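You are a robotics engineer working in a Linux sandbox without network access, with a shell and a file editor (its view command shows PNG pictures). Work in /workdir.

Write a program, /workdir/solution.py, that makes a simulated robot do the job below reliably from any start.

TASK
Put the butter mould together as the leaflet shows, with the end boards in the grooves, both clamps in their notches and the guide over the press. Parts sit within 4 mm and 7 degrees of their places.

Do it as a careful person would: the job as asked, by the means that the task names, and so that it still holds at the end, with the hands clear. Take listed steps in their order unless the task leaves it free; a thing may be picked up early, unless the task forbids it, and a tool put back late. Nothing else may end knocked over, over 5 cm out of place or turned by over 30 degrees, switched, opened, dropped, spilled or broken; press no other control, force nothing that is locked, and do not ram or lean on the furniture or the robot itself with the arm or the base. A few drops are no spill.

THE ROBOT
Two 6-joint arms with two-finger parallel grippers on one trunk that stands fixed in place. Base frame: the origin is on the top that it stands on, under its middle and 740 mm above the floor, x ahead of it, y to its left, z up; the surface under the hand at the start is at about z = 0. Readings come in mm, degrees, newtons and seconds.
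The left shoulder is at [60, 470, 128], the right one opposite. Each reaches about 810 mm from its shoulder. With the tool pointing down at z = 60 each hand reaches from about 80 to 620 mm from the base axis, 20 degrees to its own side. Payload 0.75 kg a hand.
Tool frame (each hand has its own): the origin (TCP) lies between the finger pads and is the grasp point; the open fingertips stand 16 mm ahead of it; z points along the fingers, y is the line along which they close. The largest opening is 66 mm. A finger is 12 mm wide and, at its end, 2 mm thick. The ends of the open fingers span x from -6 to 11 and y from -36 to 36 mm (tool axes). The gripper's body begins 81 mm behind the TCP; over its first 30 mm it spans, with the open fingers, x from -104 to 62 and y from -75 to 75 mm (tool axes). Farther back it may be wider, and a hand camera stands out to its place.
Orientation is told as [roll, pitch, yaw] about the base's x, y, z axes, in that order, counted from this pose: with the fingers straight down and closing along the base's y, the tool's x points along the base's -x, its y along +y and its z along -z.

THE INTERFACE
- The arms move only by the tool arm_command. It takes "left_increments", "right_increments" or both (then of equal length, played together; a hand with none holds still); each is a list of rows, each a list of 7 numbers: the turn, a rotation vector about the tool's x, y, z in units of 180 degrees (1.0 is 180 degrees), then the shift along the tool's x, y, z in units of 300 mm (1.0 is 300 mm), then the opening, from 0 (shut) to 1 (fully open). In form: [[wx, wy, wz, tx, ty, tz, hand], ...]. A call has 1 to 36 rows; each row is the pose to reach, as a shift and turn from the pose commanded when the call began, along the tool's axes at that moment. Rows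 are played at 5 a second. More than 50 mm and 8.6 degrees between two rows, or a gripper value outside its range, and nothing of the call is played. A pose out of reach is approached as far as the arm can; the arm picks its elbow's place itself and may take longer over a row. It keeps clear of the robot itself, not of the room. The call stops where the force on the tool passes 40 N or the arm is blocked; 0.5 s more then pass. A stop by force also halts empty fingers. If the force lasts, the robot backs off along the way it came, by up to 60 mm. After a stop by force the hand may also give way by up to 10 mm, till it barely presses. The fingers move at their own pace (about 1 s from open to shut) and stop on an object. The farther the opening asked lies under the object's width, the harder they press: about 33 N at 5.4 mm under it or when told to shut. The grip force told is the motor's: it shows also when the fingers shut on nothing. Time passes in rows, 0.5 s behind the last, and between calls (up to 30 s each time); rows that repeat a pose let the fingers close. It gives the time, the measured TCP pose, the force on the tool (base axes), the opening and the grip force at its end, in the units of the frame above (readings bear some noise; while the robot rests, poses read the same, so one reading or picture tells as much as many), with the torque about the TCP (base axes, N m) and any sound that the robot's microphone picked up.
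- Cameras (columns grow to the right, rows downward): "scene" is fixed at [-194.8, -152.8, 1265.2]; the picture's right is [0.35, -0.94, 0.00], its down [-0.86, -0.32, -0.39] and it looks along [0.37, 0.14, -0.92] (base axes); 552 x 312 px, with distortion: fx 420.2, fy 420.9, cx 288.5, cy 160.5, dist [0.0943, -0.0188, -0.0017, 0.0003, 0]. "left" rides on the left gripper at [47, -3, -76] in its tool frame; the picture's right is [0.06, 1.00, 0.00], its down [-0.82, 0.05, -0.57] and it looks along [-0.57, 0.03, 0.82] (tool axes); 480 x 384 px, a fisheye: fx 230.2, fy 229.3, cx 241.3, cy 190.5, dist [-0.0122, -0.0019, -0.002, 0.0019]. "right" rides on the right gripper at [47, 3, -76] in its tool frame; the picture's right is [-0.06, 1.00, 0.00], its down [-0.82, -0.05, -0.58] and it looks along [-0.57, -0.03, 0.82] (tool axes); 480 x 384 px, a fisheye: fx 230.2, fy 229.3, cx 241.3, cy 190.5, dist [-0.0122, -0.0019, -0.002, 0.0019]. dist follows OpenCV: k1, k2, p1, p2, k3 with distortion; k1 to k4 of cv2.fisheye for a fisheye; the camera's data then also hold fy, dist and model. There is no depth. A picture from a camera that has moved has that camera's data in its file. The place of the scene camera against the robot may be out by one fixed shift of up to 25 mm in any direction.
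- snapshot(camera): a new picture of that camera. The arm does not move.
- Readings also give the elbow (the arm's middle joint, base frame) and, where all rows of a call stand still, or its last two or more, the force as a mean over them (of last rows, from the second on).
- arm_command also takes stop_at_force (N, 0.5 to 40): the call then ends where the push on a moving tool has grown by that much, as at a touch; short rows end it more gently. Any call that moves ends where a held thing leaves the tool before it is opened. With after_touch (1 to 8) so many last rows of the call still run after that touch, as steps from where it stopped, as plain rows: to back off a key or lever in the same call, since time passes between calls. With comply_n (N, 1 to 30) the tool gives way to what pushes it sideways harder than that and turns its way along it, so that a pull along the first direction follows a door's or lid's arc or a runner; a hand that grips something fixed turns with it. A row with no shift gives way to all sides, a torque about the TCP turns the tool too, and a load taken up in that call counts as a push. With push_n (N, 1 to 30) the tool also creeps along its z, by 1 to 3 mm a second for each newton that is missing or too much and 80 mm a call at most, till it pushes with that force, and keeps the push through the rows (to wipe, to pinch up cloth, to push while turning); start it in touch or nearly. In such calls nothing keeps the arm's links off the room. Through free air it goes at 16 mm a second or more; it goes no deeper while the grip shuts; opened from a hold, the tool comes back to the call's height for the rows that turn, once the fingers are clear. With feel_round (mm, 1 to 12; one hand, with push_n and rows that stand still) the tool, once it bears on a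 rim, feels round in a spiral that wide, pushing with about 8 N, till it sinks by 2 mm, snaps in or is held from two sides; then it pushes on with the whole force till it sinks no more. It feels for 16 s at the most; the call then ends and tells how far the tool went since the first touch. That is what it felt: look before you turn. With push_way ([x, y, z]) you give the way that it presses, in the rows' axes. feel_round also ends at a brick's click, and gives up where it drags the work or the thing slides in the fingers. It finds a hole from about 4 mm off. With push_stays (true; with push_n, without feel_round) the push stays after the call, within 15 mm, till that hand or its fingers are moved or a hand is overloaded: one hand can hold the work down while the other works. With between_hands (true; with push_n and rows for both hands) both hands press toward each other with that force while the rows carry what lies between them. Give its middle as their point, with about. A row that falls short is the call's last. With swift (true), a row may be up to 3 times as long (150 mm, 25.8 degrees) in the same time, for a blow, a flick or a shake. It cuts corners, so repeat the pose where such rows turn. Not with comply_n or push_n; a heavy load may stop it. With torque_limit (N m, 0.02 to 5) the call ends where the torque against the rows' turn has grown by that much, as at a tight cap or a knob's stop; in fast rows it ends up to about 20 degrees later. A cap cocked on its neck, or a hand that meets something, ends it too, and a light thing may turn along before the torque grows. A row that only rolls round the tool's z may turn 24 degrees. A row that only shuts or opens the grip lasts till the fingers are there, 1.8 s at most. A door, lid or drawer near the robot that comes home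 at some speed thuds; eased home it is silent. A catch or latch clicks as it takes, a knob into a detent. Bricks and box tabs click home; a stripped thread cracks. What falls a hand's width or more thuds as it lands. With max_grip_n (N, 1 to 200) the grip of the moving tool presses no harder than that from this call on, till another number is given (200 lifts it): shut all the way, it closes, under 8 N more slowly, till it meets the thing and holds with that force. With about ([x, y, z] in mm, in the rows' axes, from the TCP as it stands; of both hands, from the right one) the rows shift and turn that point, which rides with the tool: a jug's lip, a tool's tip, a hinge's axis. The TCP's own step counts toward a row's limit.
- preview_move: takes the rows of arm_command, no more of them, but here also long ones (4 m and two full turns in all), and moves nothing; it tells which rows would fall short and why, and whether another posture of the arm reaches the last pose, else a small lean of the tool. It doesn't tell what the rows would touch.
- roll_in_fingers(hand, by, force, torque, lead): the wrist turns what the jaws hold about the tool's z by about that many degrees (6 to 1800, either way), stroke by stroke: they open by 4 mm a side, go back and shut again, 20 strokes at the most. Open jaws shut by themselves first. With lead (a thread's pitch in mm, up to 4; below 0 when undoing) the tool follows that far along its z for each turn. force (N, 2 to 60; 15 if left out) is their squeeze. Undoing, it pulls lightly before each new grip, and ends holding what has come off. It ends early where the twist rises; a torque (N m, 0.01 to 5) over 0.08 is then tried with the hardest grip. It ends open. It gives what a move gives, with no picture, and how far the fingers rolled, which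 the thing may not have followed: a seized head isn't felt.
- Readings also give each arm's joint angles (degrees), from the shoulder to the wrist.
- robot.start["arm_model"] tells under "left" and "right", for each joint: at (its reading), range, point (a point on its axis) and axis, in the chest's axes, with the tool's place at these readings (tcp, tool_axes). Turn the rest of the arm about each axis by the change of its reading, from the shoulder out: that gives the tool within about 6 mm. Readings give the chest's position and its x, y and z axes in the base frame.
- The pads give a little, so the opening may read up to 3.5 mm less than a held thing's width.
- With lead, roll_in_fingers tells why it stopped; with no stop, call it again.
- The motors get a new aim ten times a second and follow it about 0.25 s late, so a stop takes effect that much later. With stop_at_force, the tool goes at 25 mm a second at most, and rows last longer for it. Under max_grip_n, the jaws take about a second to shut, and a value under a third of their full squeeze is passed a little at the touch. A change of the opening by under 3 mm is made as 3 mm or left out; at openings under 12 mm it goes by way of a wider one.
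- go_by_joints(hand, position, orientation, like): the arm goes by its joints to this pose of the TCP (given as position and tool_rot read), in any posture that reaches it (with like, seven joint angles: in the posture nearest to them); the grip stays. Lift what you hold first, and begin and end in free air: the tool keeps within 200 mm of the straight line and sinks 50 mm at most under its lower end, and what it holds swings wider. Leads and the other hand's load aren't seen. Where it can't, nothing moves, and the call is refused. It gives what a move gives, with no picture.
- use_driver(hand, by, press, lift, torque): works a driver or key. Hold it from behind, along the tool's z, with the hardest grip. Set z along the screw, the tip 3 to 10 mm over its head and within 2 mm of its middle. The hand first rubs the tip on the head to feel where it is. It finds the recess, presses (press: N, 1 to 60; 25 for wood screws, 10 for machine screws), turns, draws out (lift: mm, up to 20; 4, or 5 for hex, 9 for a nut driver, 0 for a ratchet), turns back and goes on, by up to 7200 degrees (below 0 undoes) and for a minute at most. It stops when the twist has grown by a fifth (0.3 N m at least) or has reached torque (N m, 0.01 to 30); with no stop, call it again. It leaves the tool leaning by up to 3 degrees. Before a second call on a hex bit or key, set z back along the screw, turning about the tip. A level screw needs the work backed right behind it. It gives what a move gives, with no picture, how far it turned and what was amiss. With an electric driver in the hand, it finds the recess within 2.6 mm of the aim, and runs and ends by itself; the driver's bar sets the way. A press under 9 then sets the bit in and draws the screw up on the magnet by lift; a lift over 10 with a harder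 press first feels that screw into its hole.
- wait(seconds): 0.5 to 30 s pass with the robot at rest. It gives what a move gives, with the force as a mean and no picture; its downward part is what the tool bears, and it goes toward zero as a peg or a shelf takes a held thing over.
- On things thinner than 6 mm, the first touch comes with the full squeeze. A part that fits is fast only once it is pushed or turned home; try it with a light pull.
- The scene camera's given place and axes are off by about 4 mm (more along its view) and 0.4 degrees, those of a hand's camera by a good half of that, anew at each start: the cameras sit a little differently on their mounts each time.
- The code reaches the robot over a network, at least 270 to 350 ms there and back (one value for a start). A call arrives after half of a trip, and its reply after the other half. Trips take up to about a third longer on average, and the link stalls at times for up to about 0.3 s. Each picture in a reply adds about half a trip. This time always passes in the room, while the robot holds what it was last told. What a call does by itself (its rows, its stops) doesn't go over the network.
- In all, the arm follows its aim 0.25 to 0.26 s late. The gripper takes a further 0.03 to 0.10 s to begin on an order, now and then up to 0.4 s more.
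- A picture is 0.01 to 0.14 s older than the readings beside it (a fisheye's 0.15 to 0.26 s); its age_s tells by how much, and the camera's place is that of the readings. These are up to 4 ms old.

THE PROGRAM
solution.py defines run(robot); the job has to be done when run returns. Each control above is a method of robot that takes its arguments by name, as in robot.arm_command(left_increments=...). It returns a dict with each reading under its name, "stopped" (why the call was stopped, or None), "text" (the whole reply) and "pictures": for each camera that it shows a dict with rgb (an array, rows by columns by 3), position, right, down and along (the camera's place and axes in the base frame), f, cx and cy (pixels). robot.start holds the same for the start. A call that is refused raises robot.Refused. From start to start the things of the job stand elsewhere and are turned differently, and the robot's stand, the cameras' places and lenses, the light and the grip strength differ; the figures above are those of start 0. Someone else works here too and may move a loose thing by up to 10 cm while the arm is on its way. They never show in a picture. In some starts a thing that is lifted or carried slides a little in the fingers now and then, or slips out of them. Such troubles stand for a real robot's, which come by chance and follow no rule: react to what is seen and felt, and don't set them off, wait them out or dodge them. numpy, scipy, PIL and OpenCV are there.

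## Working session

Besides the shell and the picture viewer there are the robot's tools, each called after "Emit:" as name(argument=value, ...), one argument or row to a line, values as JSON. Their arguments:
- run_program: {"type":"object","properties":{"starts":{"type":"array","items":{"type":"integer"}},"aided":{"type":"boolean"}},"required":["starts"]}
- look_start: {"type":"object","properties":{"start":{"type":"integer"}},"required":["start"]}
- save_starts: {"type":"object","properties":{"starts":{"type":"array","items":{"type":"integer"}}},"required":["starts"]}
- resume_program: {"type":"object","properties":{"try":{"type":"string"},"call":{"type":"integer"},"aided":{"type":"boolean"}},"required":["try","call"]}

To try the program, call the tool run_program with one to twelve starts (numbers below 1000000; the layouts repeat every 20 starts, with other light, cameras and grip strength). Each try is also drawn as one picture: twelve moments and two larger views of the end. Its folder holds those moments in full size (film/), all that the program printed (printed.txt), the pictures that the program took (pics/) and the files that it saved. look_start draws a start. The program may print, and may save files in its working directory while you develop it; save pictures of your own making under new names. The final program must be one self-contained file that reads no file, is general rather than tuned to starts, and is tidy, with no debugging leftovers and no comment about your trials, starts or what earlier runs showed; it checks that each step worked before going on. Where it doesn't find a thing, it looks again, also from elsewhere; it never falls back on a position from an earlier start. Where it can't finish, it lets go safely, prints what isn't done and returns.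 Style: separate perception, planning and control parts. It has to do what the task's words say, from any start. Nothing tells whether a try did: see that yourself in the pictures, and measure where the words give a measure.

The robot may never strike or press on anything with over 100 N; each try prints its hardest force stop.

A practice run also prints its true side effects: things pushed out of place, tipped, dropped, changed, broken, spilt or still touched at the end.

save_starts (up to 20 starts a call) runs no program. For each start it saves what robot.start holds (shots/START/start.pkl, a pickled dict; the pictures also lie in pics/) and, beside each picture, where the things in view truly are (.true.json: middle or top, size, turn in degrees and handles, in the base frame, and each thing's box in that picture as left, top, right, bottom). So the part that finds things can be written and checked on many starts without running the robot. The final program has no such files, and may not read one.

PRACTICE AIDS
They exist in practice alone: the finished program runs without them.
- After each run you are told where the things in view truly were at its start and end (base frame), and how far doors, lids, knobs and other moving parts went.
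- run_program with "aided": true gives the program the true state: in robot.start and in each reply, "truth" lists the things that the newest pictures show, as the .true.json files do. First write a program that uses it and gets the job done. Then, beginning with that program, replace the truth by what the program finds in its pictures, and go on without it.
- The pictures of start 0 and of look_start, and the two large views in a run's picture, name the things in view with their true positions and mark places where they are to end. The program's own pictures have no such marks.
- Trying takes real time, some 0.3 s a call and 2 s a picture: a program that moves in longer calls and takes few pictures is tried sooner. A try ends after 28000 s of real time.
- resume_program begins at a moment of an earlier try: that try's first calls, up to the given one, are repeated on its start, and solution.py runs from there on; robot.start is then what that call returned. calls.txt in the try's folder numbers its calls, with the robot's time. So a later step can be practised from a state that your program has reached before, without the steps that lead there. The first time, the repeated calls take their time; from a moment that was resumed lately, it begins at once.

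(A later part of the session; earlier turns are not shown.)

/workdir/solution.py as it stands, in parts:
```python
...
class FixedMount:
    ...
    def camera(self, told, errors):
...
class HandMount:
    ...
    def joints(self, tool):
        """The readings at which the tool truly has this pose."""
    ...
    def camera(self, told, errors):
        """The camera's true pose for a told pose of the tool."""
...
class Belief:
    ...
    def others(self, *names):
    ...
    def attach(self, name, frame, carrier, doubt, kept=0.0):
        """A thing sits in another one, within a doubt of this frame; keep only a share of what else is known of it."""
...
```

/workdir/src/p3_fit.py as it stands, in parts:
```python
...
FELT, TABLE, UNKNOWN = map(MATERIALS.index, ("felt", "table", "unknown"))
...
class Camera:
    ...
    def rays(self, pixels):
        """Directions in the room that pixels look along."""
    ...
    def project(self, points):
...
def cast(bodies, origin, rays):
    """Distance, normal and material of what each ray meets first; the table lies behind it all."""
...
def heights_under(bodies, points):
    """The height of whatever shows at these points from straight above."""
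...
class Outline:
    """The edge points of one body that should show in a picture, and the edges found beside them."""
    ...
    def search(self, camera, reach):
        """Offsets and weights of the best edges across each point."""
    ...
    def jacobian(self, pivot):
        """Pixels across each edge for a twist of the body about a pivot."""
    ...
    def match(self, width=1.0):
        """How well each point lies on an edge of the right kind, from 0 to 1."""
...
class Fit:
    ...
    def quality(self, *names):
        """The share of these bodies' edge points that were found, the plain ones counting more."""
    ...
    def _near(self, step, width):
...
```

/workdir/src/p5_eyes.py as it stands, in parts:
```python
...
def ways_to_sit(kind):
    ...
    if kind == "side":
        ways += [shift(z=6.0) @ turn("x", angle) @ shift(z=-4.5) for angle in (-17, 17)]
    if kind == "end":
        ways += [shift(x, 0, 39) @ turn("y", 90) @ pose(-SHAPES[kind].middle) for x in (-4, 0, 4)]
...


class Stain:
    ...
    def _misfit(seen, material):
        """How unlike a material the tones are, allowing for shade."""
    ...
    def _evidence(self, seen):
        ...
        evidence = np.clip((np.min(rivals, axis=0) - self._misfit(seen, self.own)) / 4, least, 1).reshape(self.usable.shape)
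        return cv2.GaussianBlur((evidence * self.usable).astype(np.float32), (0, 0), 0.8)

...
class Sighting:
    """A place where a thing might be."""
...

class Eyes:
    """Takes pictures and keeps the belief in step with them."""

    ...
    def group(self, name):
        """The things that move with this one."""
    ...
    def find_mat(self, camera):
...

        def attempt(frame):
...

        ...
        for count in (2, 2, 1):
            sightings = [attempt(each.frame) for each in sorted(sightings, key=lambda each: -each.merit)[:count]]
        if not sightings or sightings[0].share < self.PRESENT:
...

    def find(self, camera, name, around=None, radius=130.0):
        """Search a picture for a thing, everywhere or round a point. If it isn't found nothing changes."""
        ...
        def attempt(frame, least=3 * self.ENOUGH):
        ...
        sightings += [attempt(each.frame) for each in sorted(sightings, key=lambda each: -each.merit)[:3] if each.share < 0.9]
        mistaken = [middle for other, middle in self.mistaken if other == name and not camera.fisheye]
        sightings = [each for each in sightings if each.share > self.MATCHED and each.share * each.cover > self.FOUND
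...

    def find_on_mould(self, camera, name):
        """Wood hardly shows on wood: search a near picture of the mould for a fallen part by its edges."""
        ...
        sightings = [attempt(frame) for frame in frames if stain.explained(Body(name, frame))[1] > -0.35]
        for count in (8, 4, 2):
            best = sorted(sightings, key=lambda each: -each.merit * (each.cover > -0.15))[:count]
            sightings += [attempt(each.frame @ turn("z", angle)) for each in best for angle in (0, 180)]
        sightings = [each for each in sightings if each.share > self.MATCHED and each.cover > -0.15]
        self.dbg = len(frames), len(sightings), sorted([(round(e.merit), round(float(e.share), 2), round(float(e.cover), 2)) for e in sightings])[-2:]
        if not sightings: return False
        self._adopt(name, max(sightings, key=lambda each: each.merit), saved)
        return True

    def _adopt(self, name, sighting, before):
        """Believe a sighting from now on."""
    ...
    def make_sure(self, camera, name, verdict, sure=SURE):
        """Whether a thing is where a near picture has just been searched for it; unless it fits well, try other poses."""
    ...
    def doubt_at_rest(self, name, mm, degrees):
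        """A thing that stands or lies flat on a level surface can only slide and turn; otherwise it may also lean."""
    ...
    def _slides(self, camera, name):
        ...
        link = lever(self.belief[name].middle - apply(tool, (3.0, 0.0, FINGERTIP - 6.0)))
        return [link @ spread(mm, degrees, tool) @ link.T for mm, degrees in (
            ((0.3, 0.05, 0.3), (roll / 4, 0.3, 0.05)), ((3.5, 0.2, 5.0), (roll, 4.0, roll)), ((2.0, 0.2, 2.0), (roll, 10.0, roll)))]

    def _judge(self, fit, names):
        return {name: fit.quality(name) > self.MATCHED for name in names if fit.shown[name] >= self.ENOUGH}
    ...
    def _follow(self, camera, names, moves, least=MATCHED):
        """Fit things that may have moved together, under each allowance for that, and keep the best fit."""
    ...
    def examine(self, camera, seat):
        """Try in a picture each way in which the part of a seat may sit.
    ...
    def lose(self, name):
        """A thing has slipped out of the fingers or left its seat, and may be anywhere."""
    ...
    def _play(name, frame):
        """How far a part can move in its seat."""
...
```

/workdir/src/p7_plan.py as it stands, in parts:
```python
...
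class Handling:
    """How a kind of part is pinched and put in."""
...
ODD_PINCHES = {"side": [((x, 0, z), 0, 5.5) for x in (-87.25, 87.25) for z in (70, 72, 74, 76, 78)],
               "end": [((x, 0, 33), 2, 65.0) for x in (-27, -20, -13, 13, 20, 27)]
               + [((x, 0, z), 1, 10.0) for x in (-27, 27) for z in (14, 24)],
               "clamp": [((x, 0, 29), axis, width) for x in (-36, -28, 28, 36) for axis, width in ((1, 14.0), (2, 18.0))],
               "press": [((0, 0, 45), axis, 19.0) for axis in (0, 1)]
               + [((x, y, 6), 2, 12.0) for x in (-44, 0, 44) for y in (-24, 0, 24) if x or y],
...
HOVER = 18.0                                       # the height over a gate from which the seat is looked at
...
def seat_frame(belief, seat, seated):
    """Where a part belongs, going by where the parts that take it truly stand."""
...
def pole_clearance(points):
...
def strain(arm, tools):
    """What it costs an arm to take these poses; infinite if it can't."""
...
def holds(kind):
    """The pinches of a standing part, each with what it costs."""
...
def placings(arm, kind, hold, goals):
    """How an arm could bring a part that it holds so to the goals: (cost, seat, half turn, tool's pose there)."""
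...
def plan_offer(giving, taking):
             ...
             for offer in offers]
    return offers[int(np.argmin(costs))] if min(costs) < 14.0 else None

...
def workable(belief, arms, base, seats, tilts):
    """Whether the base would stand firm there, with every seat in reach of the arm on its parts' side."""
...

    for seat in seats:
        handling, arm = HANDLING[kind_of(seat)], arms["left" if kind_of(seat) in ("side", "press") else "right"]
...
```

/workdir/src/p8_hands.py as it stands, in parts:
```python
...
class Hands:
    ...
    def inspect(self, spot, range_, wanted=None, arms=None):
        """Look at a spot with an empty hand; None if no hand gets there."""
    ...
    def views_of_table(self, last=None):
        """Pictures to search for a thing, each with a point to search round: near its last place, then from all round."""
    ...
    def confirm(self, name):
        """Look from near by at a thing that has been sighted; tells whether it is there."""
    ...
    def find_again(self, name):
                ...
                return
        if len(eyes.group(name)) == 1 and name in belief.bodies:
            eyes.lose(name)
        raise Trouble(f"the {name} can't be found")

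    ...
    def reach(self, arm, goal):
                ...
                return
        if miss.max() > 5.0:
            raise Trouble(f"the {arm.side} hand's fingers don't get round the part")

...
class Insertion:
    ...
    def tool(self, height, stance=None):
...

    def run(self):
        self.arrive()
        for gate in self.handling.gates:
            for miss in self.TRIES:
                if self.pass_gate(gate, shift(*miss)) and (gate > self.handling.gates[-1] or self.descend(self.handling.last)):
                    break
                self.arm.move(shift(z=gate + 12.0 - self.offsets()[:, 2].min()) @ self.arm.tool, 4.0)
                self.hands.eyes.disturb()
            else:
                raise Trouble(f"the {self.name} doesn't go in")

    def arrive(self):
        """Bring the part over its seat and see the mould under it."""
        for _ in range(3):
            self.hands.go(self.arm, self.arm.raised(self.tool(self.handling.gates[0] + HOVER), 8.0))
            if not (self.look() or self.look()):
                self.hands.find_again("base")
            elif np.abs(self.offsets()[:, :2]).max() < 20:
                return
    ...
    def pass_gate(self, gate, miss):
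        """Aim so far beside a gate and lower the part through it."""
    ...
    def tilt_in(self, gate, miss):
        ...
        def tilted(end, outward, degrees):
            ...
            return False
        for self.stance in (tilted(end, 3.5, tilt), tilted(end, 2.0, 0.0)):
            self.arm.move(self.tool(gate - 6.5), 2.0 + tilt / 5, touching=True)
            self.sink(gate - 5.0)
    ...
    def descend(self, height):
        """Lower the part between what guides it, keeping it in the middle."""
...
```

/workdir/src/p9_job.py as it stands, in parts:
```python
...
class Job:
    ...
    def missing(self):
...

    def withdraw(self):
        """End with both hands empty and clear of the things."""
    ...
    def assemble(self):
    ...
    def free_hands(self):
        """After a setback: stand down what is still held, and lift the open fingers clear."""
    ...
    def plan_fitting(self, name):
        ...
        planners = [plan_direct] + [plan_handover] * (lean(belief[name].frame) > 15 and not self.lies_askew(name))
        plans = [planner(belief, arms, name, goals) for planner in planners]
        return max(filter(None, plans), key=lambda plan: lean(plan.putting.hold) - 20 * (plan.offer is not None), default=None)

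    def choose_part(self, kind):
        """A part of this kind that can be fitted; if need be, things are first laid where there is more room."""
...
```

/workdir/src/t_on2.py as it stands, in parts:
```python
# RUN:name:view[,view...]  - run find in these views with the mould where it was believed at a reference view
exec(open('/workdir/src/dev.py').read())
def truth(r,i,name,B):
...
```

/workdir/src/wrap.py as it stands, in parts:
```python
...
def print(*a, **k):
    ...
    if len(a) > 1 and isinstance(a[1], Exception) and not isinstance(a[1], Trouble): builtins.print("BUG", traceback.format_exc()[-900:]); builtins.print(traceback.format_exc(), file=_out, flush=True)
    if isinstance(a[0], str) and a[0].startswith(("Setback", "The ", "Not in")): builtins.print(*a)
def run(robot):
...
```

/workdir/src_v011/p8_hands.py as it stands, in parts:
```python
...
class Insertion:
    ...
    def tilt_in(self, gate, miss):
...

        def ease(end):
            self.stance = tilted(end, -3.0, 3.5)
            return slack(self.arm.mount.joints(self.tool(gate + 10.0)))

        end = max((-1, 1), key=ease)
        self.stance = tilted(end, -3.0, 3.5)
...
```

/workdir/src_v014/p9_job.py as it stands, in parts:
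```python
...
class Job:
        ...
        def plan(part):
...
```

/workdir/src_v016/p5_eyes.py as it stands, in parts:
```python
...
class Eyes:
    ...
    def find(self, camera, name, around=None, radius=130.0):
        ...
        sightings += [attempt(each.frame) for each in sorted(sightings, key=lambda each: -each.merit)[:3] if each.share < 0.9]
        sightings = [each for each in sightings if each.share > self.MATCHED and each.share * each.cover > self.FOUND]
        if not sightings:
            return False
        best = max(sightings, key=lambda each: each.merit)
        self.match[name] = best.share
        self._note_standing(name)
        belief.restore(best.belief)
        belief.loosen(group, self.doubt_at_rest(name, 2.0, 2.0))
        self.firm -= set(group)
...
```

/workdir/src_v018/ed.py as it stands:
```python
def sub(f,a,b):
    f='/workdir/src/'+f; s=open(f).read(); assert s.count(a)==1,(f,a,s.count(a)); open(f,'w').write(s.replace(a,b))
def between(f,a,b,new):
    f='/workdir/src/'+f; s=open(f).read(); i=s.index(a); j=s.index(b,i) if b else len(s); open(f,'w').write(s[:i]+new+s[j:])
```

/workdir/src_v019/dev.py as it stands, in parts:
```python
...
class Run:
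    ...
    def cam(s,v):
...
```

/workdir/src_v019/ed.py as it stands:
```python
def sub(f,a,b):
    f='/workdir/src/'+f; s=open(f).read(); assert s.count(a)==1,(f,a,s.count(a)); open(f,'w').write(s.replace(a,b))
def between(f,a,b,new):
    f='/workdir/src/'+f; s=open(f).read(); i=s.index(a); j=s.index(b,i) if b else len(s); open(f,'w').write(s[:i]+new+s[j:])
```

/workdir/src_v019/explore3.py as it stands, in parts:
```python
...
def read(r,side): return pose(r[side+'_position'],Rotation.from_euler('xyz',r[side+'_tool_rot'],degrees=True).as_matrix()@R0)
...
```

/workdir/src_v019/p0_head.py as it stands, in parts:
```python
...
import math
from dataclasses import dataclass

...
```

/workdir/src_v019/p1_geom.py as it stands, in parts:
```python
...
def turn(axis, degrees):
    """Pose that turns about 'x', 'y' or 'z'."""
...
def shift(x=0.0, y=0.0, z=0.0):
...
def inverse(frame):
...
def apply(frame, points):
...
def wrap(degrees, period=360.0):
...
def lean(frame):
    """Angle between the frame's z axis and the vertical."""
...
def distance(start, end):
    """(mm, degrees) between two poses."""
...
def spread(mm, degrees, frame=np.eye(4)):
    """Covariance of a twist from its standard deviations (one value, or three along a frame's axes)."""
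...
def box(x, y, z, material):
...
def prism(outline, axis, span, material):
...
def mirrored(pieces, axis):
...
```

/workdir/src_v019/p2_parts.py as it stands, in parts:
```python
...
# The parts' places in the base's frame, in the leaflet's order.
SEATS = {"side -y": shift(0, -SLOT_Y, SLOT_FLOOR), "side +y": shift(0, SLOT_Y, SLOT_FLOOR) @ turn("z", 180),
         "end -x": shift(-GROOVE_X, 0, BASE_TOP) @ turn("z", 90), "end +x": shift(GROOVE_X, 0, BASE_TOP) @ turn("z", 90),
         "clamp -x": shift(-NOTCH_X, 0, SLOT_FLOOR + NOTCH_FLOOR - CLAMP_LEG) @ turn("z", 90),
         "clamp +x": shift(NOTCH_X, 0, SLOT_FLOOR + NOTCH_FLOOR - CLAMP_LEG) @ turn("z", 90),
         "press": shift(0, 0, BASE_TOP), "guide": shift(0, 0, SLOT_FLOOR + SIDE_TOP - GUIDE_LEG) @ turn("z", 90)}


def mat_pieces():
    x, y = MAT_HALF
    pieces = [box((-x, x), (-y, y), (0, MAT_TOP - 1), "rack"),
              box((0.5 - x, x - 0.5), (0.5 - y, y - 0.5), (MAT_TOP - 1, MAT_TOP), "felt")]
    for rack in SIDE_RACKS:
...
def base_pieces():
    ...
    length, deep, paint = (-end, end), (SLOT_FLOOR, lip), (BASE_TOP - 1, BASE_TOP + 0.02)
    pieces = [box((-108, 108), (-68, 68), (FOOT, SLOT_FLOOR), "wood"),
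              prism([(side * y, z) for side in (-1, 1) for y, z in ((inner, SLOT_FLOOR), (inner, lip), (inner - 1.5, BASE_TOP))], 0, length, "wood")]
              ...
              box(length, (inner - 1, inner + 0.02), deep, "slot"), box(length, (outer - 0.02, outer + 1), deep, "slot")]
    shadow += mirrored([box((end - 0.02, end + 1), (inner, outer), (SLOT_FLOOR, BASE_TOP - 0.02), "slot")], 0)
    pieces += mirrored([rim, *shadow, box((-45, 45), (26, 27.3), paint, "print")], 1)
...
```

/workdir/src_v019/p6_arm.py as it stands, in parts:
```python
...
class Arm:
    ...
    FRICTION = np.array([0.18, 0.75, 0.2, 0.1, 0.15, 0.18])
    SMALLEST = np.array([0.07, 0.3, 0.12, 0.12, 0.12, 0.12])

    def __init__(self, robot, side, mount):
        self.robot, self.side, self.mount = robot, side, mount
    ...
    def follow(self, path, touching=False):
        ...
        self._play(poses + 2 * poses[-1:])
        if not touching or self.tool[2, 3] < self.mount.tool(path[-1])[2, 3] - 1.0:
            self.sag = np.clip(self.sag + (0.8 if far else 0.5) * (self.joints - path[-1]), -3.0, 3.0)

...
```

```bash
cd /workdir && python3 - <<'EOF'
exec(open('src/ed.py').read())
between('p5_eyes.py','''        sightings = [each for each in sightings if each.share > self.MATCHED and each.cover > -0.15]''','    def _adopt','''        sightings = [each for each in sightings if each.merit > 15.0 and each.share > self.MATCHED and each.cover > -0.15]
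        if sightings:
            self._adopt(name, max(sightings, key=lambda each: each.merit), saved)
        return bool(sightings)

''')
sub('p5_eyes.py','''        ways += [shift(z=6.0) @ turn("x", angle) @ shift(z=-4.5) for angle in (-17, 17)]
''','''        ways += [shift(z=6.0) @ turn("x", angle) @ shift(z=-4.5) for angle in (-17, 17)] + [turn("z", 180)]
''')
sub('p8_hands.py','''                return
        if len(eyes.group(name)) == 1 and name in belief.bodies:
''','''                return
        for along in (0.0, 90.0, -90.0) if name != "base" and "base" in belief.bodies else ():
            if self.inspect(apply(belief["base"].frame, (along, 0, 40)), 230.0) is not None:
                if eyes.find_on_mould(self.camera, name) and self.confirm(name):
                    return
        if len(eyes.group(name)) == 1 and name in belief.bodies:
''')
EOF
cat > /tmp/t.py <<'EOF'
exec(open('/workdir/src/dev.py').read())
for arg in sys.argv[1:]:
    run,name=arg.split(':'); r=Run(run); out=[]
    for v,x in enumerate(r.views):
        if name not in x[1][0]: continue
        held=name in [h[0] for h in x[1][2].values()]
        if not (x[3][3]==name or held) or lean(x[1][0][name])<15 and not held: continue
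        c=r.cam(v); B=r.B
        if held and B.held.get(c.name,[0])[0]!=name: continue
        res=[]; sv=B.save(); F=B[name].frame
        for a in (0,180):
            B.put(name,F@turn('z',a),spread(1.,1.))
            if held: B.held[c.name]=(name,inverse(c.frame)@B[name].frame)
            f=B.observe(c,[name]); res.append(f.merit); B.restore(sv); B.aim(c)
        out.append(f"{v}{'h' if held else ''}:{res[0]-res[1]:.0f}")
        if len(out)>9: break
    print(run,name,' '.join(out),flush=True)
EOF
export OMP_NUM_THREADS=1; python3 /tmp/t.py "020_start119:side 2" "020_start112:side 2" "020_start113:side 1" "020_start114:side 2" "020_start115:side 2" "020_start123:side 2" > /tmp/a.txt &
cat > /tmp/u.py <<'EOF'
exec(open('/workdir/src/dev.py').read())
for run in sys.argv[1:]:
    r=Run(run); out=[]; prev=0
    for v,x in enumerate(r.views):
        seated=x[3][2]
        if (len(seated)>prev and len(seated)<=4) or (run.endswith('119') and len(seated)==2 and not x[1][2] and x[3][3]=='base' and len(out)<10):
            c=r.cam(v); r.E.seated=dict(seated)
            for seat in seated:
                if kind_of(seat)=='side' and (len(seated)>2 or seat==list(seated)[-1]):
                    e=r.E.examine(c,seat)
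                    if e: out.append(f"{v}:{e[0][0]-e[0][1:-1].max():.0f}/{e[0][0]-e[0][-1]:.0f}")
        prev=len(seated)
    print(run,' '.join(out),flush=True)
EOF
python3 /tmp/u.py 020_start119 019_start10{0,1,2,3,4,5,6,7}; wait; cat /tmp/a.txt
```

```text
020_start119 13:11/9 31:9/-6 36:-0/-5 37:1/-8 38:3/-6 72:0/-3 73:2/-6 107:0/-5 108:1/-7 143:0/-4
019_start100 13:8/10 21:9/10 33:15/5 33:13/15 43:14/6 43:9/17
019_start101 13:8/9 21:11/10 32:11/0 32:-6/6 47:10/4 47:2/7
019_start102 12:5/6 21:9/10 33:7/2 33:12/14 44:9/4 44:11/16
019_start103 11:12/10 18:11/10 30:12/7 30:-7/5 44:13/7 44:0/5
019_start104 15:10/10 23:8/10 35:10/4 35:8/14 46:12/5 46:8/14
019_start105 12:9/9 21:11/11 32:10/5 32:1/13 45:11/3 45:8/14
019_start106 11:11/8 19:12/11 31:10/3 31:-2/9 44:9/6 44:-1/5
019_start107 12:9/10 20:16/12 32:7/6 32:11/6 44:5/7 44:13/7
020_start119 side 2 16h:7 17:6 19:5 20:3 21h:-1 22h:-1 24h:-0 26h:-4 27h:-5 28h:-1
020_start112 side 2 15h:14 16:-0 20:3 21:11 22h:7 23:51 26:42 27:27 31:39 32:27
020_start113 side 1 7h:12 8:43 11:42 12:34 13h:27 14h:24 16h:23 18h:9 19h:9 20h:13
020_start114 side 2 15h:14 16:37 18:42 19:24 20h:15 21h:20 23h:18 25h:3 26h:11 27h:12
020_start115 side 2 15h:12 16:33 18:36 19:20 20h:14 21h:23 23h:16 25h:7 26h:10 27h:13
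020_start123 side 2 15h:14 16:43 20:40 21:38 25:36 26:18 27h:24 28h:23 30h:24 32h:8
```

```bash
cd /workdir && python3 - <<'EOF'
import re,glob,numpy as np
z=[]
for f in glob.glob('runs/019*/trace.txt')+glob.glob('runs/020*/trace.txt'):
    for l in open(f):
        m=re.search(r' n\d+(T?) at\[(.*?)\] miss\[(.*?)\].*F\[(.*?)\]',l)
        if m: z.append((m[1]=='T',float(m[4].split()[2]),float(m[3].split()[2]),f[5:17],l[:12]))
a=np.array([x[:3] for x in z],float); print(np.percentile(a[a[:,0]==0,1],[50,90,99,99.8]),np.percentile(a[a[:,0]==1,1],[50,90,99,100]))
print([x[1:] for x in z if not x[0] and x[1]>11][:24])
EOF
python3 - <<'EOF'
exec(open('/workdir/src/ed.py').read())
sub('p6_arm.py','''    SMALLEST = np.array([0.07, 0.3, 0.12, 0.12, 0.12, 0.12])
''','''    SMALLEST = np.array([0.07, 0.3, 0.12, 0.12, 0.12, 0.12])
    BLOCKED = 14.0                                 # N upward; friction alone reads less
''')
sub('p6_arm.py','''        if not touching or self.tool[2, 3] < self.mount.tool(path[-1])[2, 3] - 1.0:
''','''        if (not touching and self.load < self.BLOCKED) or self.tool[2, 3] < self.mount.tool(path[-1])[2, 3] - 1.0:
''')
sub('p8_hands.py','''                return
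        if miss.max() > 5.0:''','''                return
            if arm.load > Arm.BLOCKED:
                break
        if miss.max() > 5.0:''')
between('p9_job.py','    def run(self):','    def withdraw(','''    def run(self):
        """Whatever goes wrong, the hands are freed, and the job is taken up again from what can be seen."""
        setbacks, done = [], False
        while not done and len(setbacks) < self.SETBACKS and max(map(setbacks.count, setbacks), default=0) < self.REPEATS:
            try:
                self.free_hands()
                self.assemble()
                done = True
            except Exception as trouble:
                print("Setback:", trouble)
                setbacks.append(str(trouble))
        self.withdraw()
        if done:
            print("The mould is put together.")
        else:
            print("Not done:", ", ".join(self.missing()) or "the last check of the mould")

''')
s=open('/workdir/src/wrap.py').read().replace('"Not in"','"Not "'); open('/workdir/src/wrap.py','w').write(s)
EOF
sed -n '/n=$(grep/p' /dev/null; n=$(grep -n "DROP end 1 at" runs/020_start112/trace.txt | cut -d: -f1); sed -n "$n,$((n+330))p" runs/020_start112/trace.txt | grep "==\|Setback" | cut -c1-140 | sed -n '4,44p'
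```

```text
[ 1.9   4.    5.3  22.29] [ 2.5    4.4   10.992 16.7  ]
[(22.0, 6.6, '020_start123', '    #92 l n8'), (30.3, 6.4, '020_start123', '    #93 l n2'), (32.5, 6.4, '020_start123', '    #94 l n2'), (12.8, 1.7, '020_start123', '    #116 l n'), (14.8, 1.5, '020_start123', '    #117 l n'), (14.8, 1.6, '020_start123', '    #118 l n'), (21.4, 12.5, '020_start112', '    #114 l n'), (30.2, 12.2, '020_start112', '    #115 l n'), (36.3, 12.2, '020_start112', '    #116 l n'), (23.0, 11.6, '020_start112', '    #137 l n'), (19.4, 5.5, '020_start112', '    #138 l n'), (19.0, 3.6, '020_start112', '    #349 r n'), (19.5, 3.5, '020_start112', '    #350 r n'), (20.2, 1.1, '020_start112', '    #351 r n'), (19.3, 9.6, '020_start117', '    #128 r n'), (23.3, 4.9, '020_start117', '    #129 r n'), (26.9, 3.4, '020_start117', '    #130 r n'), (31.9, 3.0, '020_start117', '    #131 r n')]
== confirm ['end 1']
== find end 1 right #205 True 2s q0.97 [-100.7 -155.    48. ] lean 31 [-0.2  0.2  1.5] 31.5/33
== fit_part ['end']
== take ['end 2']
== fit_part ['end']
Setback: the fingers can't get at the end 1
== fit_part ['end']
Setback: the fingers can't get at the end 1
== fit_part ['end']
Setback: the fingers can't get at the end 1
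== fit_part ['end']
== find end 1 right #266 True 3s q0.88 [-100.5 -146.    25.4] lean 108 [-0.3  0.9 -0.2] 108.1/107
Setback: there is no way to take the end 1
== fit_part ['end']
== slide ['end 1']
== find_again ['end 1']
== find end 1 right #296 True 2s q0.91 [-163.6 -135.6   16.2] lean 88 [-0.8  0.   2.3] 88.2/88
== confirm ['end 1']
== find end 1 right #298 True 2s q0.83 [-163.2 -135.6   16.3] lean 87 [-0.4  0.   2.3] 87.2/88
== find_again ['end 1']
== find end 1 right #298 True 3s q0.84 [-163.2 -135.6   16.3] lean 87 [-0.4  0.   2.3] 87.2/88
== confirm ['end 1']
== find end 1 right #300 True 3s q0.83 [-163.  -135.7   16.3] lean 87 [-0.3 -0.1  2.4] 87.0/88
== find_again ['end 1']
== find end 1 right #300 True 2s q0.83 [-163.  -135.7   16.2] lean 87 [-0.3 -0.1  2.3] 86.9/88
== confirm ['end 1']
== find end 1 right #302 True 3s q0.83 [-162.9 -135.6   16.3] lean 87 [-0.2  0.   2.3] 87.2/88
== find_again ['end 1']
== find end 1 right #302 True 3s q0.83 [-162.9 -135.7   16.3] lean 87 [-0.2 -0.   2.3] 87.2/88
== confirm ['end 1']
== find end 1 right #304 True 3s q0.83 [-163.  -135.7   16.3] lean 87 [-0.3 -0.   2.3] 87.2/88
Setback: there is no way to take the end 1 to its seat
== fit_part ['end']
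== find end 1 right #316 True 3s q0.72 [-163.1 -135.1   15.9] lean 87 [-0.4  0.6  2. ] 87.2/88
== slide ['end 1']
== find_again ['end 1']
== find end 1 right #332 True 1s q0.99 [-180.1 -136.1   12.4] lean 90 [-0.3 -0.   0.5] 90.0/90
== confirm ['end 1']
== find_again ['end 1']
== find end 1 right #332 True 1s q0.99 [-180.  -136.1   12.5] lean 91 [-0.2 -0.1  0.6] 90.8/90
== confirm ['end 1']
```

```bash
cd /workdir && python3 - <<'EOF'
exec(open('/workdir/src/ed.py').read())
between('p8_hands.py','''        if verdict is None or self.eyes.make_sure(self.camera, name, verdict, sure=0.97):''','    def find_again','''        if verdict is None:
            return True
        if not self.eyes.make_sure(self.camera, name, verdict, sure=0.97):
            self.eyes.mistaken.append((name, middle))
            return False
        self.eyes.firm.add(name)
        return True

''')
EOF
awk 'length>120 {print substr(FILENAME,5,2) ":" FNR ":" $0}' src/p[0-9]_*.py | sed 's/: */:/2' 
```

```text
p1:86:root = np.kron(np.eye(2), frame[:3, :3]) * np.concatenate([np.broadcast_to(mm, 3), np.radians(np.broadcast_to(degrees, 3))])
p2:17:"end -x": shift(-GROOVE_X, 0, BASE_TOP) @ turn("z", 90), "end +x": shift(GROOVE_X, 0, BASE_TOP) @ turn("z", 90),
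p2:38:prism([(side * y, z) for side in (-1, 1) for y, z in ((inner, SLOT_FLOOR), (inner, lip), (inner - 1.5, BASE_TOP))], 0, length, "wood")]
p2:40:rim = prism([(outer, SLOT_FLOOR), (outer, lip), (outer + 1.5, BASE_TOP), (68, BASE_TOP), (68, SLOT_FLOOR)], 0, length, "wood")
p2:42:box(length, (inner - 1, inner + 0.02), deep, "slot"), box(length, (outer - 0.02, outer + 1), deep, "slot")]
p3:60:angle = np.interp(np.linalg.norm(offsets, axis=1), (self.project(fan)[:, 0] - self.centre[0]) / self.focal[0], angles)
p3:154:depth, normals, material = (each.reshape(4, len(points), *each.shape[1:]) for each in cast(scene, eye, rays.reshape(-1, 3)))
p3:179:light = np.log(0.74 + 0.26 * normals[..., 2]) - 0.22 * np.minimum((spots[..., 2].max(0) - spots[..., 2]) / 15, 1.0)
p3:197:weight = np.where(self.vague[:, None], 0.6 * size / (size + 1.0), np.maximum(alike, self.ANY_EDGE * size / (size + 4.0)))
p3:207:scale = np.clip((seen * model / self.CHANCE ** 2).sum(2) / (((model / self.CHANCE) ** 2).sum(2) + 1e-9), 0.45, 3.0)
p3:307:return self.worth @ np.log(self._near(step, width)[1].max(1) + self.stray) - 0.5 * state @ self.information @ state
p3:327:limited = np.linalg.inv(self.information + self.jacobian.T @ self.jacobian / len(self.jacobian) * 4 / reach ** 2)
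p5:7:span, level, rim = {"side": (90, 0, 9), "clamp": (SLOT_Y, CLAMP_LEG, 8), "guide": (SLOT_Y + 7, 0, 12)}.get(kind, (50, 0, 10))
p5:10:ways += [shift(z=level + rim / 2) @ turn("y", math.degrees(end * rim / span / 2)) @ shift(z=-level) for end in (-1, 1)]
p5:44:shade = np.clip(error[:, :1], -0.7, 0.0) * np.where(np.asarray(material)[..., None] < FELT, Outline.SHADOW, (1, 0, 0))
p5:50:rivals = [self._misfit(seen, self.expected)] + [self._misfit(seen, wood) + 3.0 for wood in self.WOODS if wood != self.own]
p5:52:evidence = np.clip((np.min(rivals, axis=0) - self._misfit(seen, self.own)) / 4, least, 1).reshape(self.usable.shape)
p5:92:scores *= np.where(apart < 50, 0.8, 1.0) * ~np.outer(np.abs(wrap(yaws - yaws[way], period)) < 25, apart < 20)
p5:171:return [name] + [body.name for body in self.belief.others(name, *(held for held, _ in self.belief.held.values()))]
p5:219:sighting = Sighting(fit.quality(*belief.bodies), fit.quality("mat"), 1.0, belief["mat"].frame, belief.save())
p5:235:"""See in a picture of the scene whether the mat has been shifted, and which loose parts have left their places."""
p5:236:self._follow(camera, self.group("mat"), [self.doubt_at_rest("mat", mm, mm / 4) for mm in (0.1, 8.0, 35.0)], self.PRESENT)
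p5:238:if not self._follow(camera, [body.name], [self.doubt_at_rest(body.name, 1.5, 1.5)], self.PRESENT).get(body.name, True):
p5:269:sightings += [attempt(each.frame) for each in sorted(sightings, key=lambda each: -each.merit)[:3] if each.share < 0.9]
p5:272:and all(np.linalg.norm(apply(each.frame, SHAPES[kind].middle) - middle) > 25 for middle in mistaken)]
p5:299:sightings = [each for each in sightings if each.merit > 15.0 and each.share > self.MATCHED and each.cover > -0.15]
p5:316:"""Whether a thing is where a near picture has just been searched for it; unless it fits well, try other poses."""
p5:337:body.frame = min((body.frame @ half for half in half_turns(body.kind)), key=lambda frame: distance(before, frame)[1])
p5:345:floor = heights_under(self.belief.others(name), feet[:, None] + [(-6, -6, 0), (-6, 6, 0), (6, -6, 0), (6, 6, 0)])
p5:346:if np.ptp(floor) > 2.0 or abs(wrap(lean(body.frame), 90)) > 3.0 or abs(feet[:, 2].min() - floor.mean()) > 4.0:
p5:386:((0.3, 0.05, 0.3), (roll / 4, 0.3, 0.05)), ((3.5, 0.2, 5.0), (roll, 4.0, roll)), ((2.0, 0.2, 2.0), (roll, 10.0, roll)))]
p5:444:belief.attach(name, place @ way, "base", spread((1.2, 1.2, 0.8), (2.5, 0.8, 1.0), place) if number else 2 * self._play(name, place))
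p5:492:return spread((0.4, 0.45, 0.25), (0.6, 0.2, 0.35), frame) * (2.5 if kind_of(name) in ("press", "guide") else 1.0)
p6:62:last, goal = poses[-1] if poses else self.command, tool_pose(self.side, joints + self.lead * self.FRICTION - self.sag)
p7:25:"guide": Handling(48.0, 15.0, tuple(a + b for a in (0, 180) for b in range(-45, 46, 15)), (35.0, 12.0), (1.0, 1.0))}
p7:32:"clamp": [((x, 0, 29), axis, width) for x in (-36, -28, 28, 36) for axis, width in ((1, 14.0), (2, 18.0))],
p7:160:for (point, axis, width), sign, angle in itertools.product(ODD_PINCHES[body.kind], (1, -1), np.radians(range(0, 360, 15))):
p7:245:costs = [sum(strain(grasp.arm, [offer @ grasp.hold @ shift(z=-back) for back in (0, 70)]) for grasp in (giving, taking))
p7:254:options = [(cost + more, hold, *rest) for hold, cost in holds(kind) for more, *rest in placings(arm, kind, hold, goals)]
p7:311:"""The shortest push of two fingertips that brings a lying board to where it can be lifted; None if there is none."""
p7:357:return (arm.mount.joints(shift(z=handling.gates[0] + HOVER) @ tool)[2] > 31 and slack(arm.mount.joints(tool)) > 6
p7:385:if not (workable(belief, arms, shift(x=-6) @ goal, (), tilts) and workable(belief, arms, goal, SEATS, tilts)):
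p7:430:options.append((strain(arm, [tool]) + (tilt / 20) ** 2 + abs(yaw) / 30 + np.linalg.norm(away) / 100, arm, tool))
p8:77:"""Pictures to search for a thing, each with a point to search round: near its last place, then from all round."""
p8:104:for camera, around in self.views_of_table(belief[name].middle if name in belief.bodies else eyes.stood.get(name)):
p8:171:"""Get the fingers round a thing that only just fits: one goes down beside it and draws it, then the other follows."""
p8:346:if self.pass_gate(gate, shift(*miss)) and (gate > self.handling.gates[-1] or self.descend(self.handling.last)):
p8:384:end = max((-1, 1), key=lambda end: slack(self.arm.mount.joints(self.tool(gate + 10.0, tilted(end, -3.0, tilt)))))
p8:404:self.arm.move(self.tool(np.clip(height - 1.5, min(max(height, gate + 3.0), gate + 4.5), gate + 8.5)), 3.0)
p9:19:while not done and len(setbacks) < self.SETBACKS and max(map(setbacks.count, setbacks), default=0) < self.REPEATS:
p9:114:goals = {seat: seat_frame(belief, seat, self.eyes.seated) for seat in self.missing() if kind_of(seat) == kind_of(name)}
p9:117:return max(filter(None, plans), key=lambda plan: lean(plan.putting.hold) - 20 * (plan.offer is not None), default=None)
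```

```bash
cd /workdir && cp -r src /tmp/src_before_wrap && python3 - <<'EOF'
exec(open('/workdir/src/ed.py').read())
def line(f,start,new):
    p='/workdir/src/'+f; L=open(p).read().split('\n'); hit=[i for i,l in enumerate(L) if l.strip().startswith(start)]
    assert len(hit)==1,(f,start,hit); i=hit[0]; ind=L[i][:len(L[i])-len(L[i].lstrip())]
    L[i]='\n'.join(ind+x for x in new.split('\n')); open(p,'w').write('\n'.join(L))
f='p1_geom.py'
line(f,'root = np.kron','sizes = np.concatenate([np.broadcast_to(mm, 3), np.radians(np.broadcast_to(degrees, 3))])\nroot = np.kron(np.eye(2), frame[:3, :3]) * sizes')
f='p2_parts.py'
between(f,'SEATS = {','\n\n\ndef mat_pieces','''SEATS = {"side -y": shift(0, -SLOT_Y, SLOT_FLOOR),
         "side +y": shift(0, SLOT_Y, SLOT_FLOOR) @ turn("z", 180),
         "end -x": shift(-GROOVE_X, 0, BASE_TOP) @ turn("z", 90),
         "end +x": shift(GROOVE_X, 0, BASE_TOP) @ turn("z", 90),
         "clamp -x": shift(-NOTCH_X, 0, SLOT_FLOOR + NOTCH_FLOOR - CLAMP_LEG) @ turn("z", 90),
         "clamp +x": shift(NOTCH_X, 0, SLOT_FLOOR + NOTCH_FLOOR - CLAMP_LEG) @ turn("z", 90),
         "press": shift(0, 0, BASE_TOP),
         "guide": shift(0, 0, SLOT_FLOOR + SIDE_TOP - GUIDE_LEG) @ turn("z", 90)}''')
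between(f,'    pieces = [box((-108, 108), (-68, 68), (FOOT','    shadow += mirrored','''    bed = [(side * y, z) for side in (-1, 1) for y, z in ((inner, SLOT_FLOOR), (inner, lip), (inner - 1.5, BASE_TOP))]
    border = [(outer, SLOT_FLOOR), (outer, lip), (outer + 1.5, BASE_TOP), (68, BASE_TOP), (68, SLOT_FLOOR)]
    pieces = [box((-108, 108), (-68, 68), (FOOT, SLOT_FLOOR), "wood"), prism(bed, 0, length, "wood")]
    pieces += mirrored([box((end, 108), (-68, 68), (SLOT_FLOOR, BASE_TOP), "wood")], 0)
    rim = prism(border, 0, length, "wood")
    shadow = [box(length, (inner, outer), (SLOT_FLOOR - 1, SLOT_FLOOR + 0.02), "slot"),
              box(length, (inner - 1, inner + 0.02), deep, "slot"),
              box(length, (outer - 0.02, outer + 1), deep, "slot")]
''')
f='p3_fit.py'
line(f,'angle = np.interp(np.linalg.norm(offsets','radii = (self.project(fan)[:, 0] - self.centre[0]) / self.focal[0]\nangle = np.interp(np.linalg.norm(offsets, axis=1), radii, angles)')
line(f,'depth, normals, material = (each.reshape','hits = cast(scene, eye, rays.reshape(-1, 3))\ndepth, normals, material = (each.reshape(4, len(points), *each.shape[1:]) for each in hits)')
line(f,'light = np.log(0.74','deeper = np.minimum((spots[..., 2].max(0) - spots[..., 2]) / 15, 1.0)\nlight = np.log(0.74 + 0.26 * normals[..., 2]) - 0.22 * deeper')
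line(f,'weight = np.where(self.vague[:, None]','alike = np.maximum(alike, self.ANY_EDGE * size / (size + 4.0))\nweight = np.where(self.vague[:, None], 0.6 * size / (size + 1.0), alike)')
line(f,'scale = np.clip((seen * model','size = ((model / self.CHANCE) ** 2).sum(2) + 1e-9\nscale = np.clip((seen * model / self.CHANCE ** 2).sum(2) / size, 0.45, 3.0)')
line(f,'return self.worth @ np.log(self._near','edges = self.worth @ np.log(self._near(step, width)[1].max(1) + self.stray)\nreturn edges - 0.5 * state @ self.information @ state')
line(f,'limited = np.linalg.inv','within_reach = self.jacobian.T @ self.jacobian / len(self.jacobian) * 4 / reach ** 2\nlimited = np.linalg.inv(self.information + within_reach)')
f='p5_eyes.py'
line(f,'span, level, rim = {','sizes = {"side": (90, 0, 9), "clamp": (SLOT_Y, CLAMP_LEG, 8), "guide": (SLOT_Y + 7, 0, 12)}\nspan, level, rim = sizes.get(kind, (50, 0, 10))')
line(f,'ways += [shift(z=level + rim / 2)','slant = math.degrees(rim / span / 2)\nways += [shift(z=level + rim / 2) @ turn("y", angle) @ shift(z=-level) for angle in (-slant, slant)]')
line(f,'shade = np.clip(error','wooden = np.asarray(material)[..., None] < FELT\nshade = np.clip(error[:, :1], -0.7, 0.0) * np.where(wooden, Outline.SHADOW, (1, 0, 0))')
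line(f,'rivals = [self._misfit','rivals = [self._misfit(seen, self.expected)]\nrivals += [self._misfit(seen, wood) + 3.0 for wood in self.WOODS if wood != self.own]')
line(f,'evidence = np.clip((np.min(rivals','evidence = np.clip((np.min(rivals, axis=0) - self._misfit(seen, self.own)) / 4, least, 1)')
line(f,'return cv2.GaussianBlur((evidence','evidence = evidence.reshape(self.usable.shape) * self.usable\nreturn cv2.GaussianBlur(evidence.astype(np.float32), (0, 0), 0.8)')
line(f,'scores *= np.where(apart','same = np.outer(np.abs(wrap(yaws - yaws[way], period)) < 25, apart < 20)\nscores *= np.where(apart < 50, 0.8, 1.0) * ~same')
line(f,'return [name] + [body.name for body in self.belief.others(name, *(held','held = [part for part, _ in self.belief.held.values()]\nreturn [name] + [body.name for body in self.belief.others(name, *held)]')
line(f,'sighting = Sighting(fit.quality(*belief.bodies)','merit, share = fit.quality(*belief.bodies), fit.quality("mat")\nsighting = Sighting(merit, share, 1.0, belief["mat"].frame, belief.save())')
line(f,'"""See in a picture of the scene','"""See in a picture of the scene whether the mat has been shifted, and which loose parts have gone."""')
line(f,'self._follow(camera, self.group("mat")','moves = [self.doubt_at_rest("mat", mm, mm / 4) for mm in (0.1, 8.0, 35.0)]\nself._follow(camera, self.group("mat"), moves, self.PRESENT)')
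between(f,'            if not self._follow(camera, [body.name], [self.doubt_at_rest(body.name, 1.5, 1.5)]','    def find(self','''            verdict = self._follow(camera, [body.name], [self.doubt_at_rest(body.name, 1.5, 1.5)], self.PRESENT)
            if not verdict.get(body.name, True) and self.match[body.name] < self.PRESENT:
                self.lose(body.name)

''')
line(f,'sightings += [attempt(each.frame) for each in sorted(sightings, key=lambda each: -each.merit)[:3]','sightings += [attempt(each.frame) for each in best_of(sightings, 3) if each.share < 0.9]')
line(f,'sightings = [attempt(each.frame) for each in sorted(sightings','sightings = [attempt(each.frame) for each in best_of(sightings, count)]')
between(f,'        mistaken = [middle for other, middle in self.mistaken','    def find_on_mould','''        sightings = [each for each in sightings if each.share > self.MATCHED and each.share * each.cover > self.FOUND]
        for middle in (middle for other, middle in self.mistaken if other == name and not camera.fisheye):
            sightings = [each for each in sightings if math.dist(apply(each.frame, SHAPES[kind].middle), middle) > 25]
        if sightings:
            self._adopt(name, best_of(sightings, 1)[0], saved)
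        return bool(sightings)

''')
between(f,'''        for count in (8, 4, 2):
            best = sorted''','    def _adopt','''        for count in (8, 4, 2):
            best = best_of([each for each in sightings if each.cover > -0.15], count)
            sightings += [attempt(each.frame @ turn("z", angle)) for each in best for angle in (0, 180)]
        sightings = [each for each in sightings if each.merit > 15 and each.share > self.MATCHED and each.cover > -0.15]
        if sightings:
            self._adopt(name, best_of(sightings, 1)[0], saved)
        return bool(sightings)

''')
sub(f,'''class Eyes:
''','''def best_of(sightings, count):
    return sorted(sightings, key=lambda each: -each.merit)[:count]


class Eyes:
''')
line(f,'"""Whether a thing is where a near picture','"""Whether a thing is where a near picture has just been searched for it; unless it fits well, try anew."""')
line(f,'body.frame = min((body.frame @ half','frames = [body.frame @ half for half in half_turns(body.kind)]\nbody.frame = min(frames, key=lambda frame: distance(before, frame)[1])')
line(f,'floor = heights_under(self.belief.others(name)','around = feet[:, None] + [(-6, -6, 0), (-6, 6, 0), (6, -6, 0), (6, 6, 0)]\nfloor = heights_under(self.belief.others(name), around)')
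line(f,'if np.ptp(floor) > 2.0','level = np.ptp(floor) <= 2.0 and abs(feet[:, 2].min() - floor.mean()) <= 4.0\nif not level or abs(wrap(lean(body.frame), 90)) > 3.0:')
between(f,'        return [link @ spread(mm, degrees, tool) @ link.T for mm, degrees in (','    def _judge','''        moves = (((0.3, 0.05, 0.3), (roll / 4, 0.3, 0.05)),
                 ((3.5, 0.2, 5.0), (roll, 4.0, roll)),
                 ((2.0, 0.2, 2.0), (roll, 10.0, roll)))
        return [link @ spread(mm, degrees, tool) @ link.T for mm, degrees in moves]

''')
line(f,'belief.attach(name, place @ way, "base"','doubt = spread((1.2, 1.2, 0.8), (2.5, 0.8, 1.0), place) if number else 2 * self._play(name, place)\nbelief.attach(name, place @ way, "base", doubt)')
line(f,'return spread((0.4, 0.45, 0.25)','loose = 2.5 if kind_of(name) in ("press", "guide") else 1.0\nreturn loose * spread((0.4, 0.45, 0.25), (0.6, 0.2, 0.35), frame)')
f='p6_arm.py'
line(f,'last, goal = poses[-1]','last = poses[-1] if poses else self.command\ngoal = tool_pose(self.side, joints + self.lead * self.FRICTION - self.sag)')
f='p7_plan.py'
line(f,'"guide": Handling(48.0','"guide": Handling(48.0, 15.0, (*range(-45, 46, 15), *range(135, 226, 15)), (35.0, 12.0), (1.0, 1.0))}')
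line(f,'"clamp": [((x, 0, 29)','"clamp": [((x, 0, 29), axis, width)\n          for x in (-36, -28, 28, 36) for axis, width in ((1, 14.0), (2, 18.0))],')
line(f,'for (point, axis, width), sign, angle in','angles = np.radians(range(0, 360, 15))\nfor (point, axis, width), sign, angle in itertools.product(ODD_PINCHES[body.kind], (1, -1), angles):')
between(f,'    costs = [sum(strain(grasp.arm, [offer','    return offers[int','''    costs = [sum(strain(grasp.arm, [offer @ grasp.hold @ shift(z=-back) for back in (0, 70)])
                 for grasp in (giving, taking)) for offer in offers]
''')
line(f,'options = [(cost + more, hold, *rest) for hold','options = [(cost + more, hold, *rest)\n           for hold, cost in holds(kind) for more, *rest in placings(arm, kind, hold, goals)]')
line(f,'"""The shortest push of two','"""The shortest push of two fingertips that brings a lying board to where it can be lifted; or None."""')
between(f,'        return (arm.mount.joints(shift(z=handling.gates[0] + HOVER) @ tool)[2] > 31','    for seat in seats:','''        elbow = arm.mount.joints(shift(z=handling.gates[0] + HOVER) @ tool)[2]
        return elbow > 31 and slack(arm.mount.joints(tool)) > 6 and pole_clearance(apply(tool, PALM.corners)) > 38

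''')
line(f,'if not (workable(belief, arms, shift(x=-6)','if not (workable(belief, arms, shift(x=-6) @ goal, (), tilts)\n        and workable(belief, arms, goal, SEATS, tilts)):')
line(f,'options.append((strain(arm, [tool]) + (tilt / 20)','cost = strain(arm, [tool]) + (tilt / 20) ** 2 + abs(yaw) / 30 + np.linalg.norm(away) / 100\noptions.append((cost, arm, tool))')
f='p8_hands.py'
line(f,'"""Pictures to search for a thing','"""Pictures to search for a thing, each with a point to search round: its last place first, then all round."""')
line(f,'for camera, around in self.views_of_table(belief','last = belief[name].middle if name in belief.bodies else eyes.stood.get(name)\nfor camera, around in self.views_of_table(last):')
line(f,'"""Get the fingers round a thing that only','"""Get the fingers round a thing that only just fits: one goes down and draws it, then the other follows."""')
line(f,'if self.pass_gate(gate, shift(*miss))','passed = self.pass_gate(gate, shift(*miss))\nif passed and (gate > self.handling.gates[-1] or self.descend(self.handling.last)):')
sub(f,'''        end = max((-1, 1), key=lambda end: slack(self.arm.mount.joints(self.tool(gate + 10.0, tilted(end, -3.0, tilt)))))
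''','''        def ease(end):
            return slack(self.arm.mount.joints(self.tool(gate + 10.0, tilted(end, -3.0, tilt))))

        end = max((-1, 1), key=ease)
''')
line(f,'self.arm.move(self.tool(np.clip(height - 1.5','lowest = min(max(height, gate + 3.0), gate + 4.5)\nself.arm.move(self.tool(np.clip(height - 1.5, lowest, gate + 8.5)), 3.0)')
sub(f,'''        for self.stance in (tilted(end, 3.5, tilt), tilted(end, 2.0, 0.0)):
''','''        for outward, degrees in ((3.5, tilt), (2.0, 0.0)):
            self.stance = tilted(end, outward, degrees)
''')
f='p9_job.py'
between(f,'        setbacks, done = [], False','            try:','''        setbacks, done = Counter(), False
        while not done and sum(setbacks.values()) < self.SETBACKS and max(setbacks.values(), default=0) < self.REPEATS:
''')
sub(f,'setbacks.append(str(trouble))','setbacks[str(trouble)] += 1')
sub('p0_head.py','from dataclasses','from collections import Counter\nfrom dataclasses')
line(f,'goals = {seat: seat_frame(belief, seat','seats = [seat for seat in self.missing() if kind_of(seat) == kind_of(name)]\ngoals = {seat: seat_frame(belief, seat, self.eyes.seated) for seat in seats}')
between(f,'        plans = [planner(belief, arms, name, goals)','    def choose_part','''        plans = filter(None, [planner(belief, arms, name, goals) for planner in planners])
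        return max(plans, key=lambda plan: lean(plan.putting.hold) - 20 * (plan.offer is not None), default=None)

''')
EOF
cat > build.sh <<'EOF'
#!/bin/bash
cd /workdir
python3 - <<'PY'
import glob,re
s="\n\n\n".join(open(f).read().strip("\n") for f in sorted(glob.glob("src/p[0-9]_*.py")))+"\n"
open("solution.py","w").write(re.sub(r"\n{4,}","\n\n\n",s))
PY
[ "$1" = final ] || cat src/wrap.py >> solution.py
[ "$1" = drop ] && { cat src/x_drop.py >> solution.py; echo "_SEED = ${2:-0}" >> solution.py; }
python3 -c "import ast;ast.parse(open('solution.py').read())"; wc -l solution.py
EOF
awk 'length>120 {print substr(FILENAME,5,2) ":" FNR ":" length}' src/p[0-9]_*.py; cat src/replay.py; ./build.sh
```

```text
exec(open('/workdir/src/dev.py').read())
np.set_printoptions(precision=1)
def old_events(r):
    ev=[]; shut={'left':False,'right':False}; vi={v[0]:k for k,v in enumerate(r.views)}; last=None
    for i,(k,kw,rep) in enumerate(r.log):
        if k=='snapshot':
            if kw['camera']=='scene': ev.append(('scene',i))
            else: ev.append(('look',i,kw['camera'],r.views[vi[i]][2],vi[i]))
        elif k=='arm_command':
            s='left' if 'left_increments' in kw else 'right'; o=kw[s+'_increments'][-1][6]
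            if (o==0)!=shut[s]:
                shut[s]=o==0; ev.append(('grab' if o==0 else 'release',i-1,s))
    return ev
def reading(r,i,s):
    while s+'_position' not in r.log[i][2]: i-=1
    return joint_angles(s,read_pose(r.log[i][2],s))
def truth_of(r,i,B,name):
    """nearest true thing of that kind (after removing the mat's offset)"""
    th=r.things(i); c=[t for t in th if KIND.get(t['name'])==kind_of(name)]
    mat=[t for t in r.things(0) if KIND.get(t['name'])=='mat'][0]
    M=shift(*mat['centre'][:2])@turn('z',wrap(mat['yaw']+90,180)); G=M@inverse(shift(*B['mat'].frame[:2,3])@turn('z',heading(B['mat'].frame)))
    p=apply(G@B[name].frame,(0,0,B[name].shape.high[2]/2))
    if not c: return None
    t=min(c,key=lambda t:np.linalg.norm(t['centre']-p)); return p-t['centre'],lean(B[name].frame),t['tilt']
def replay(path,stop=999,verbose=True,hook=None):
    r=Run(path); E=r.job.eyes; B=r.B; out=[]; cam=None
    for e in old_events(r):
        if e[0]=='scene':
            c=Camera('scene',r.log[e[1]][2]['pictures']['scene']); B.aim(c)
            if 'mat' not in B.bodies:
                E.find_mat(c)
                for n in NAMES:
                    if n not in B.bodies: E.find(c,n)
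                old=r.views[0][1][0]
                if 'clamp 1' in old and 'clamp 2' in B.bodies and np.linalg.norm(old['clamp 1'][:3,3]-B['clamp 1'].frame[:3,3])>40:
                    a,b=B['clamp 1'].frame,B['clamp 2'].frame; B.put('clamp 1',b,spread(3,3)); B.put('clamp 2',a,spread(3,3))
        elif e[0]=='look':
            _,i,s,w,v=e
            if v>stop: break
            t0=time.process_time(); cam=Camera(s,r.log[i][2]['pictures'][s]); E.prepare(cam,w); B.aim(cam); m=B.mounts[s]; q=m.joints_of(cam.told); T=m.tool(q)
            held=B.held.get(s,[None])[0]
            near=min(B.others('mat',held),key=lambda b:np.linalg.norm((b.middle-T[:3,3])[:2])-(90 if b.name=='base' else 0)*(not np.any([x[0]=='grab' for x in old_events(r) if i<x[1]<i+9]) or v<6 and not E.seated and abs(T[1,3])<130)).name
            wanted='base' if (held or near in E.group('base')) else near
            if held and np.linalg.norm((B['base'].middle-T[:3,3])[:2])>100: wanted=None
            before=inverse(B['mat'].frame)@T
            ver=E.track(cam,wanted)
            if wanted and not ver.get(wanted,True) and len(E.group(wanted))==1:
                print('   refind',wanted,E.find(cam,wanted,B[wanted].middle,150.)); ver=E.track(cam,wanted)
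            d=twist_between(before,inverse(B['mat'].frame)@m.tool(q))
            out.append((i,B.save(),w))
            if verbose:
                tx=''
                for n in [x for x in (wanted,held) if x]:
                    t=truth_of(r,i,B,n)
                    if t: tx+=f' |{n} <{E.last.get(n)}> {t[0]} {t[1]:.1f}/{t[2]}'
                if held: g=inverse(m.lens@B.held[s][1]); tx+=f' hold{pe(g@inverse(DOWN))}'
                print(f'v{v} {s[0]} {time.process_time()-t0:.1f}s d{d[:3]}{np.degrees(d[3:])}',' '.join(k.upper().replace(' ','') for k,x in ver.items() if not x),tx,flush=True)
            if hook: hook(r,v,cam)
        elif e[0]=='grab':
            s=e[2]; T=B.mounts[s].tool(reading(r,e[1],s)); name=min(B.others('mat'),key=lambda b:b.shape.gap(apply(inverse(b.frame)@T,[(0,0,10)]),300)).name
            hold=inverse(B[name].frame)@T
            if name!='base': hold=pose((0,0,hold[2,3]+(hold[:3,:3]@[0,0,16])[2]))@pose(rotation=hold[:3,:3])@shift(z=-16)
            E.grab(s,name,T,hold); print('grab',name)
        elif e[0]=='release':
            s=e[2]; name=B.held[s][0]; E.release(s,B.mounts[s].tool(reading(r,e[1],s)))
            if name=='base':
                F=B['base'].frame; B.put('base',shift(F[0,3],F[1,3],MAT_TOP-0.5)@turn('z',heading(F)),spread((3,3,.7),(.5,.5,3)))
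            else:
                seat=min((x for x in SEATS if kind_of(x)==kind_of(name)),key=lambda x:seat_error(B,name,x)[0]); err=seat_error(B,name,seat); print('release',name,seat,np.array(err))
                if err[0]>8: break
                F=seat_frame(B,seat,E.seated); F=min((F@h for h in half_turns(kind_of(name))),key=lambda G:distance(G,B[name].frame)[1])
                E.disturb(); E.seat(name,seat,F)
    r.views=out; pickle.dump(out,open(f'/workdir/view/{path}.views','wb')); return r
if __name__=='__main__': replay(sys.argv[1],int(sys.argv[2]) if len(sys.argv)>2 else 999)
2754 solution.py
```

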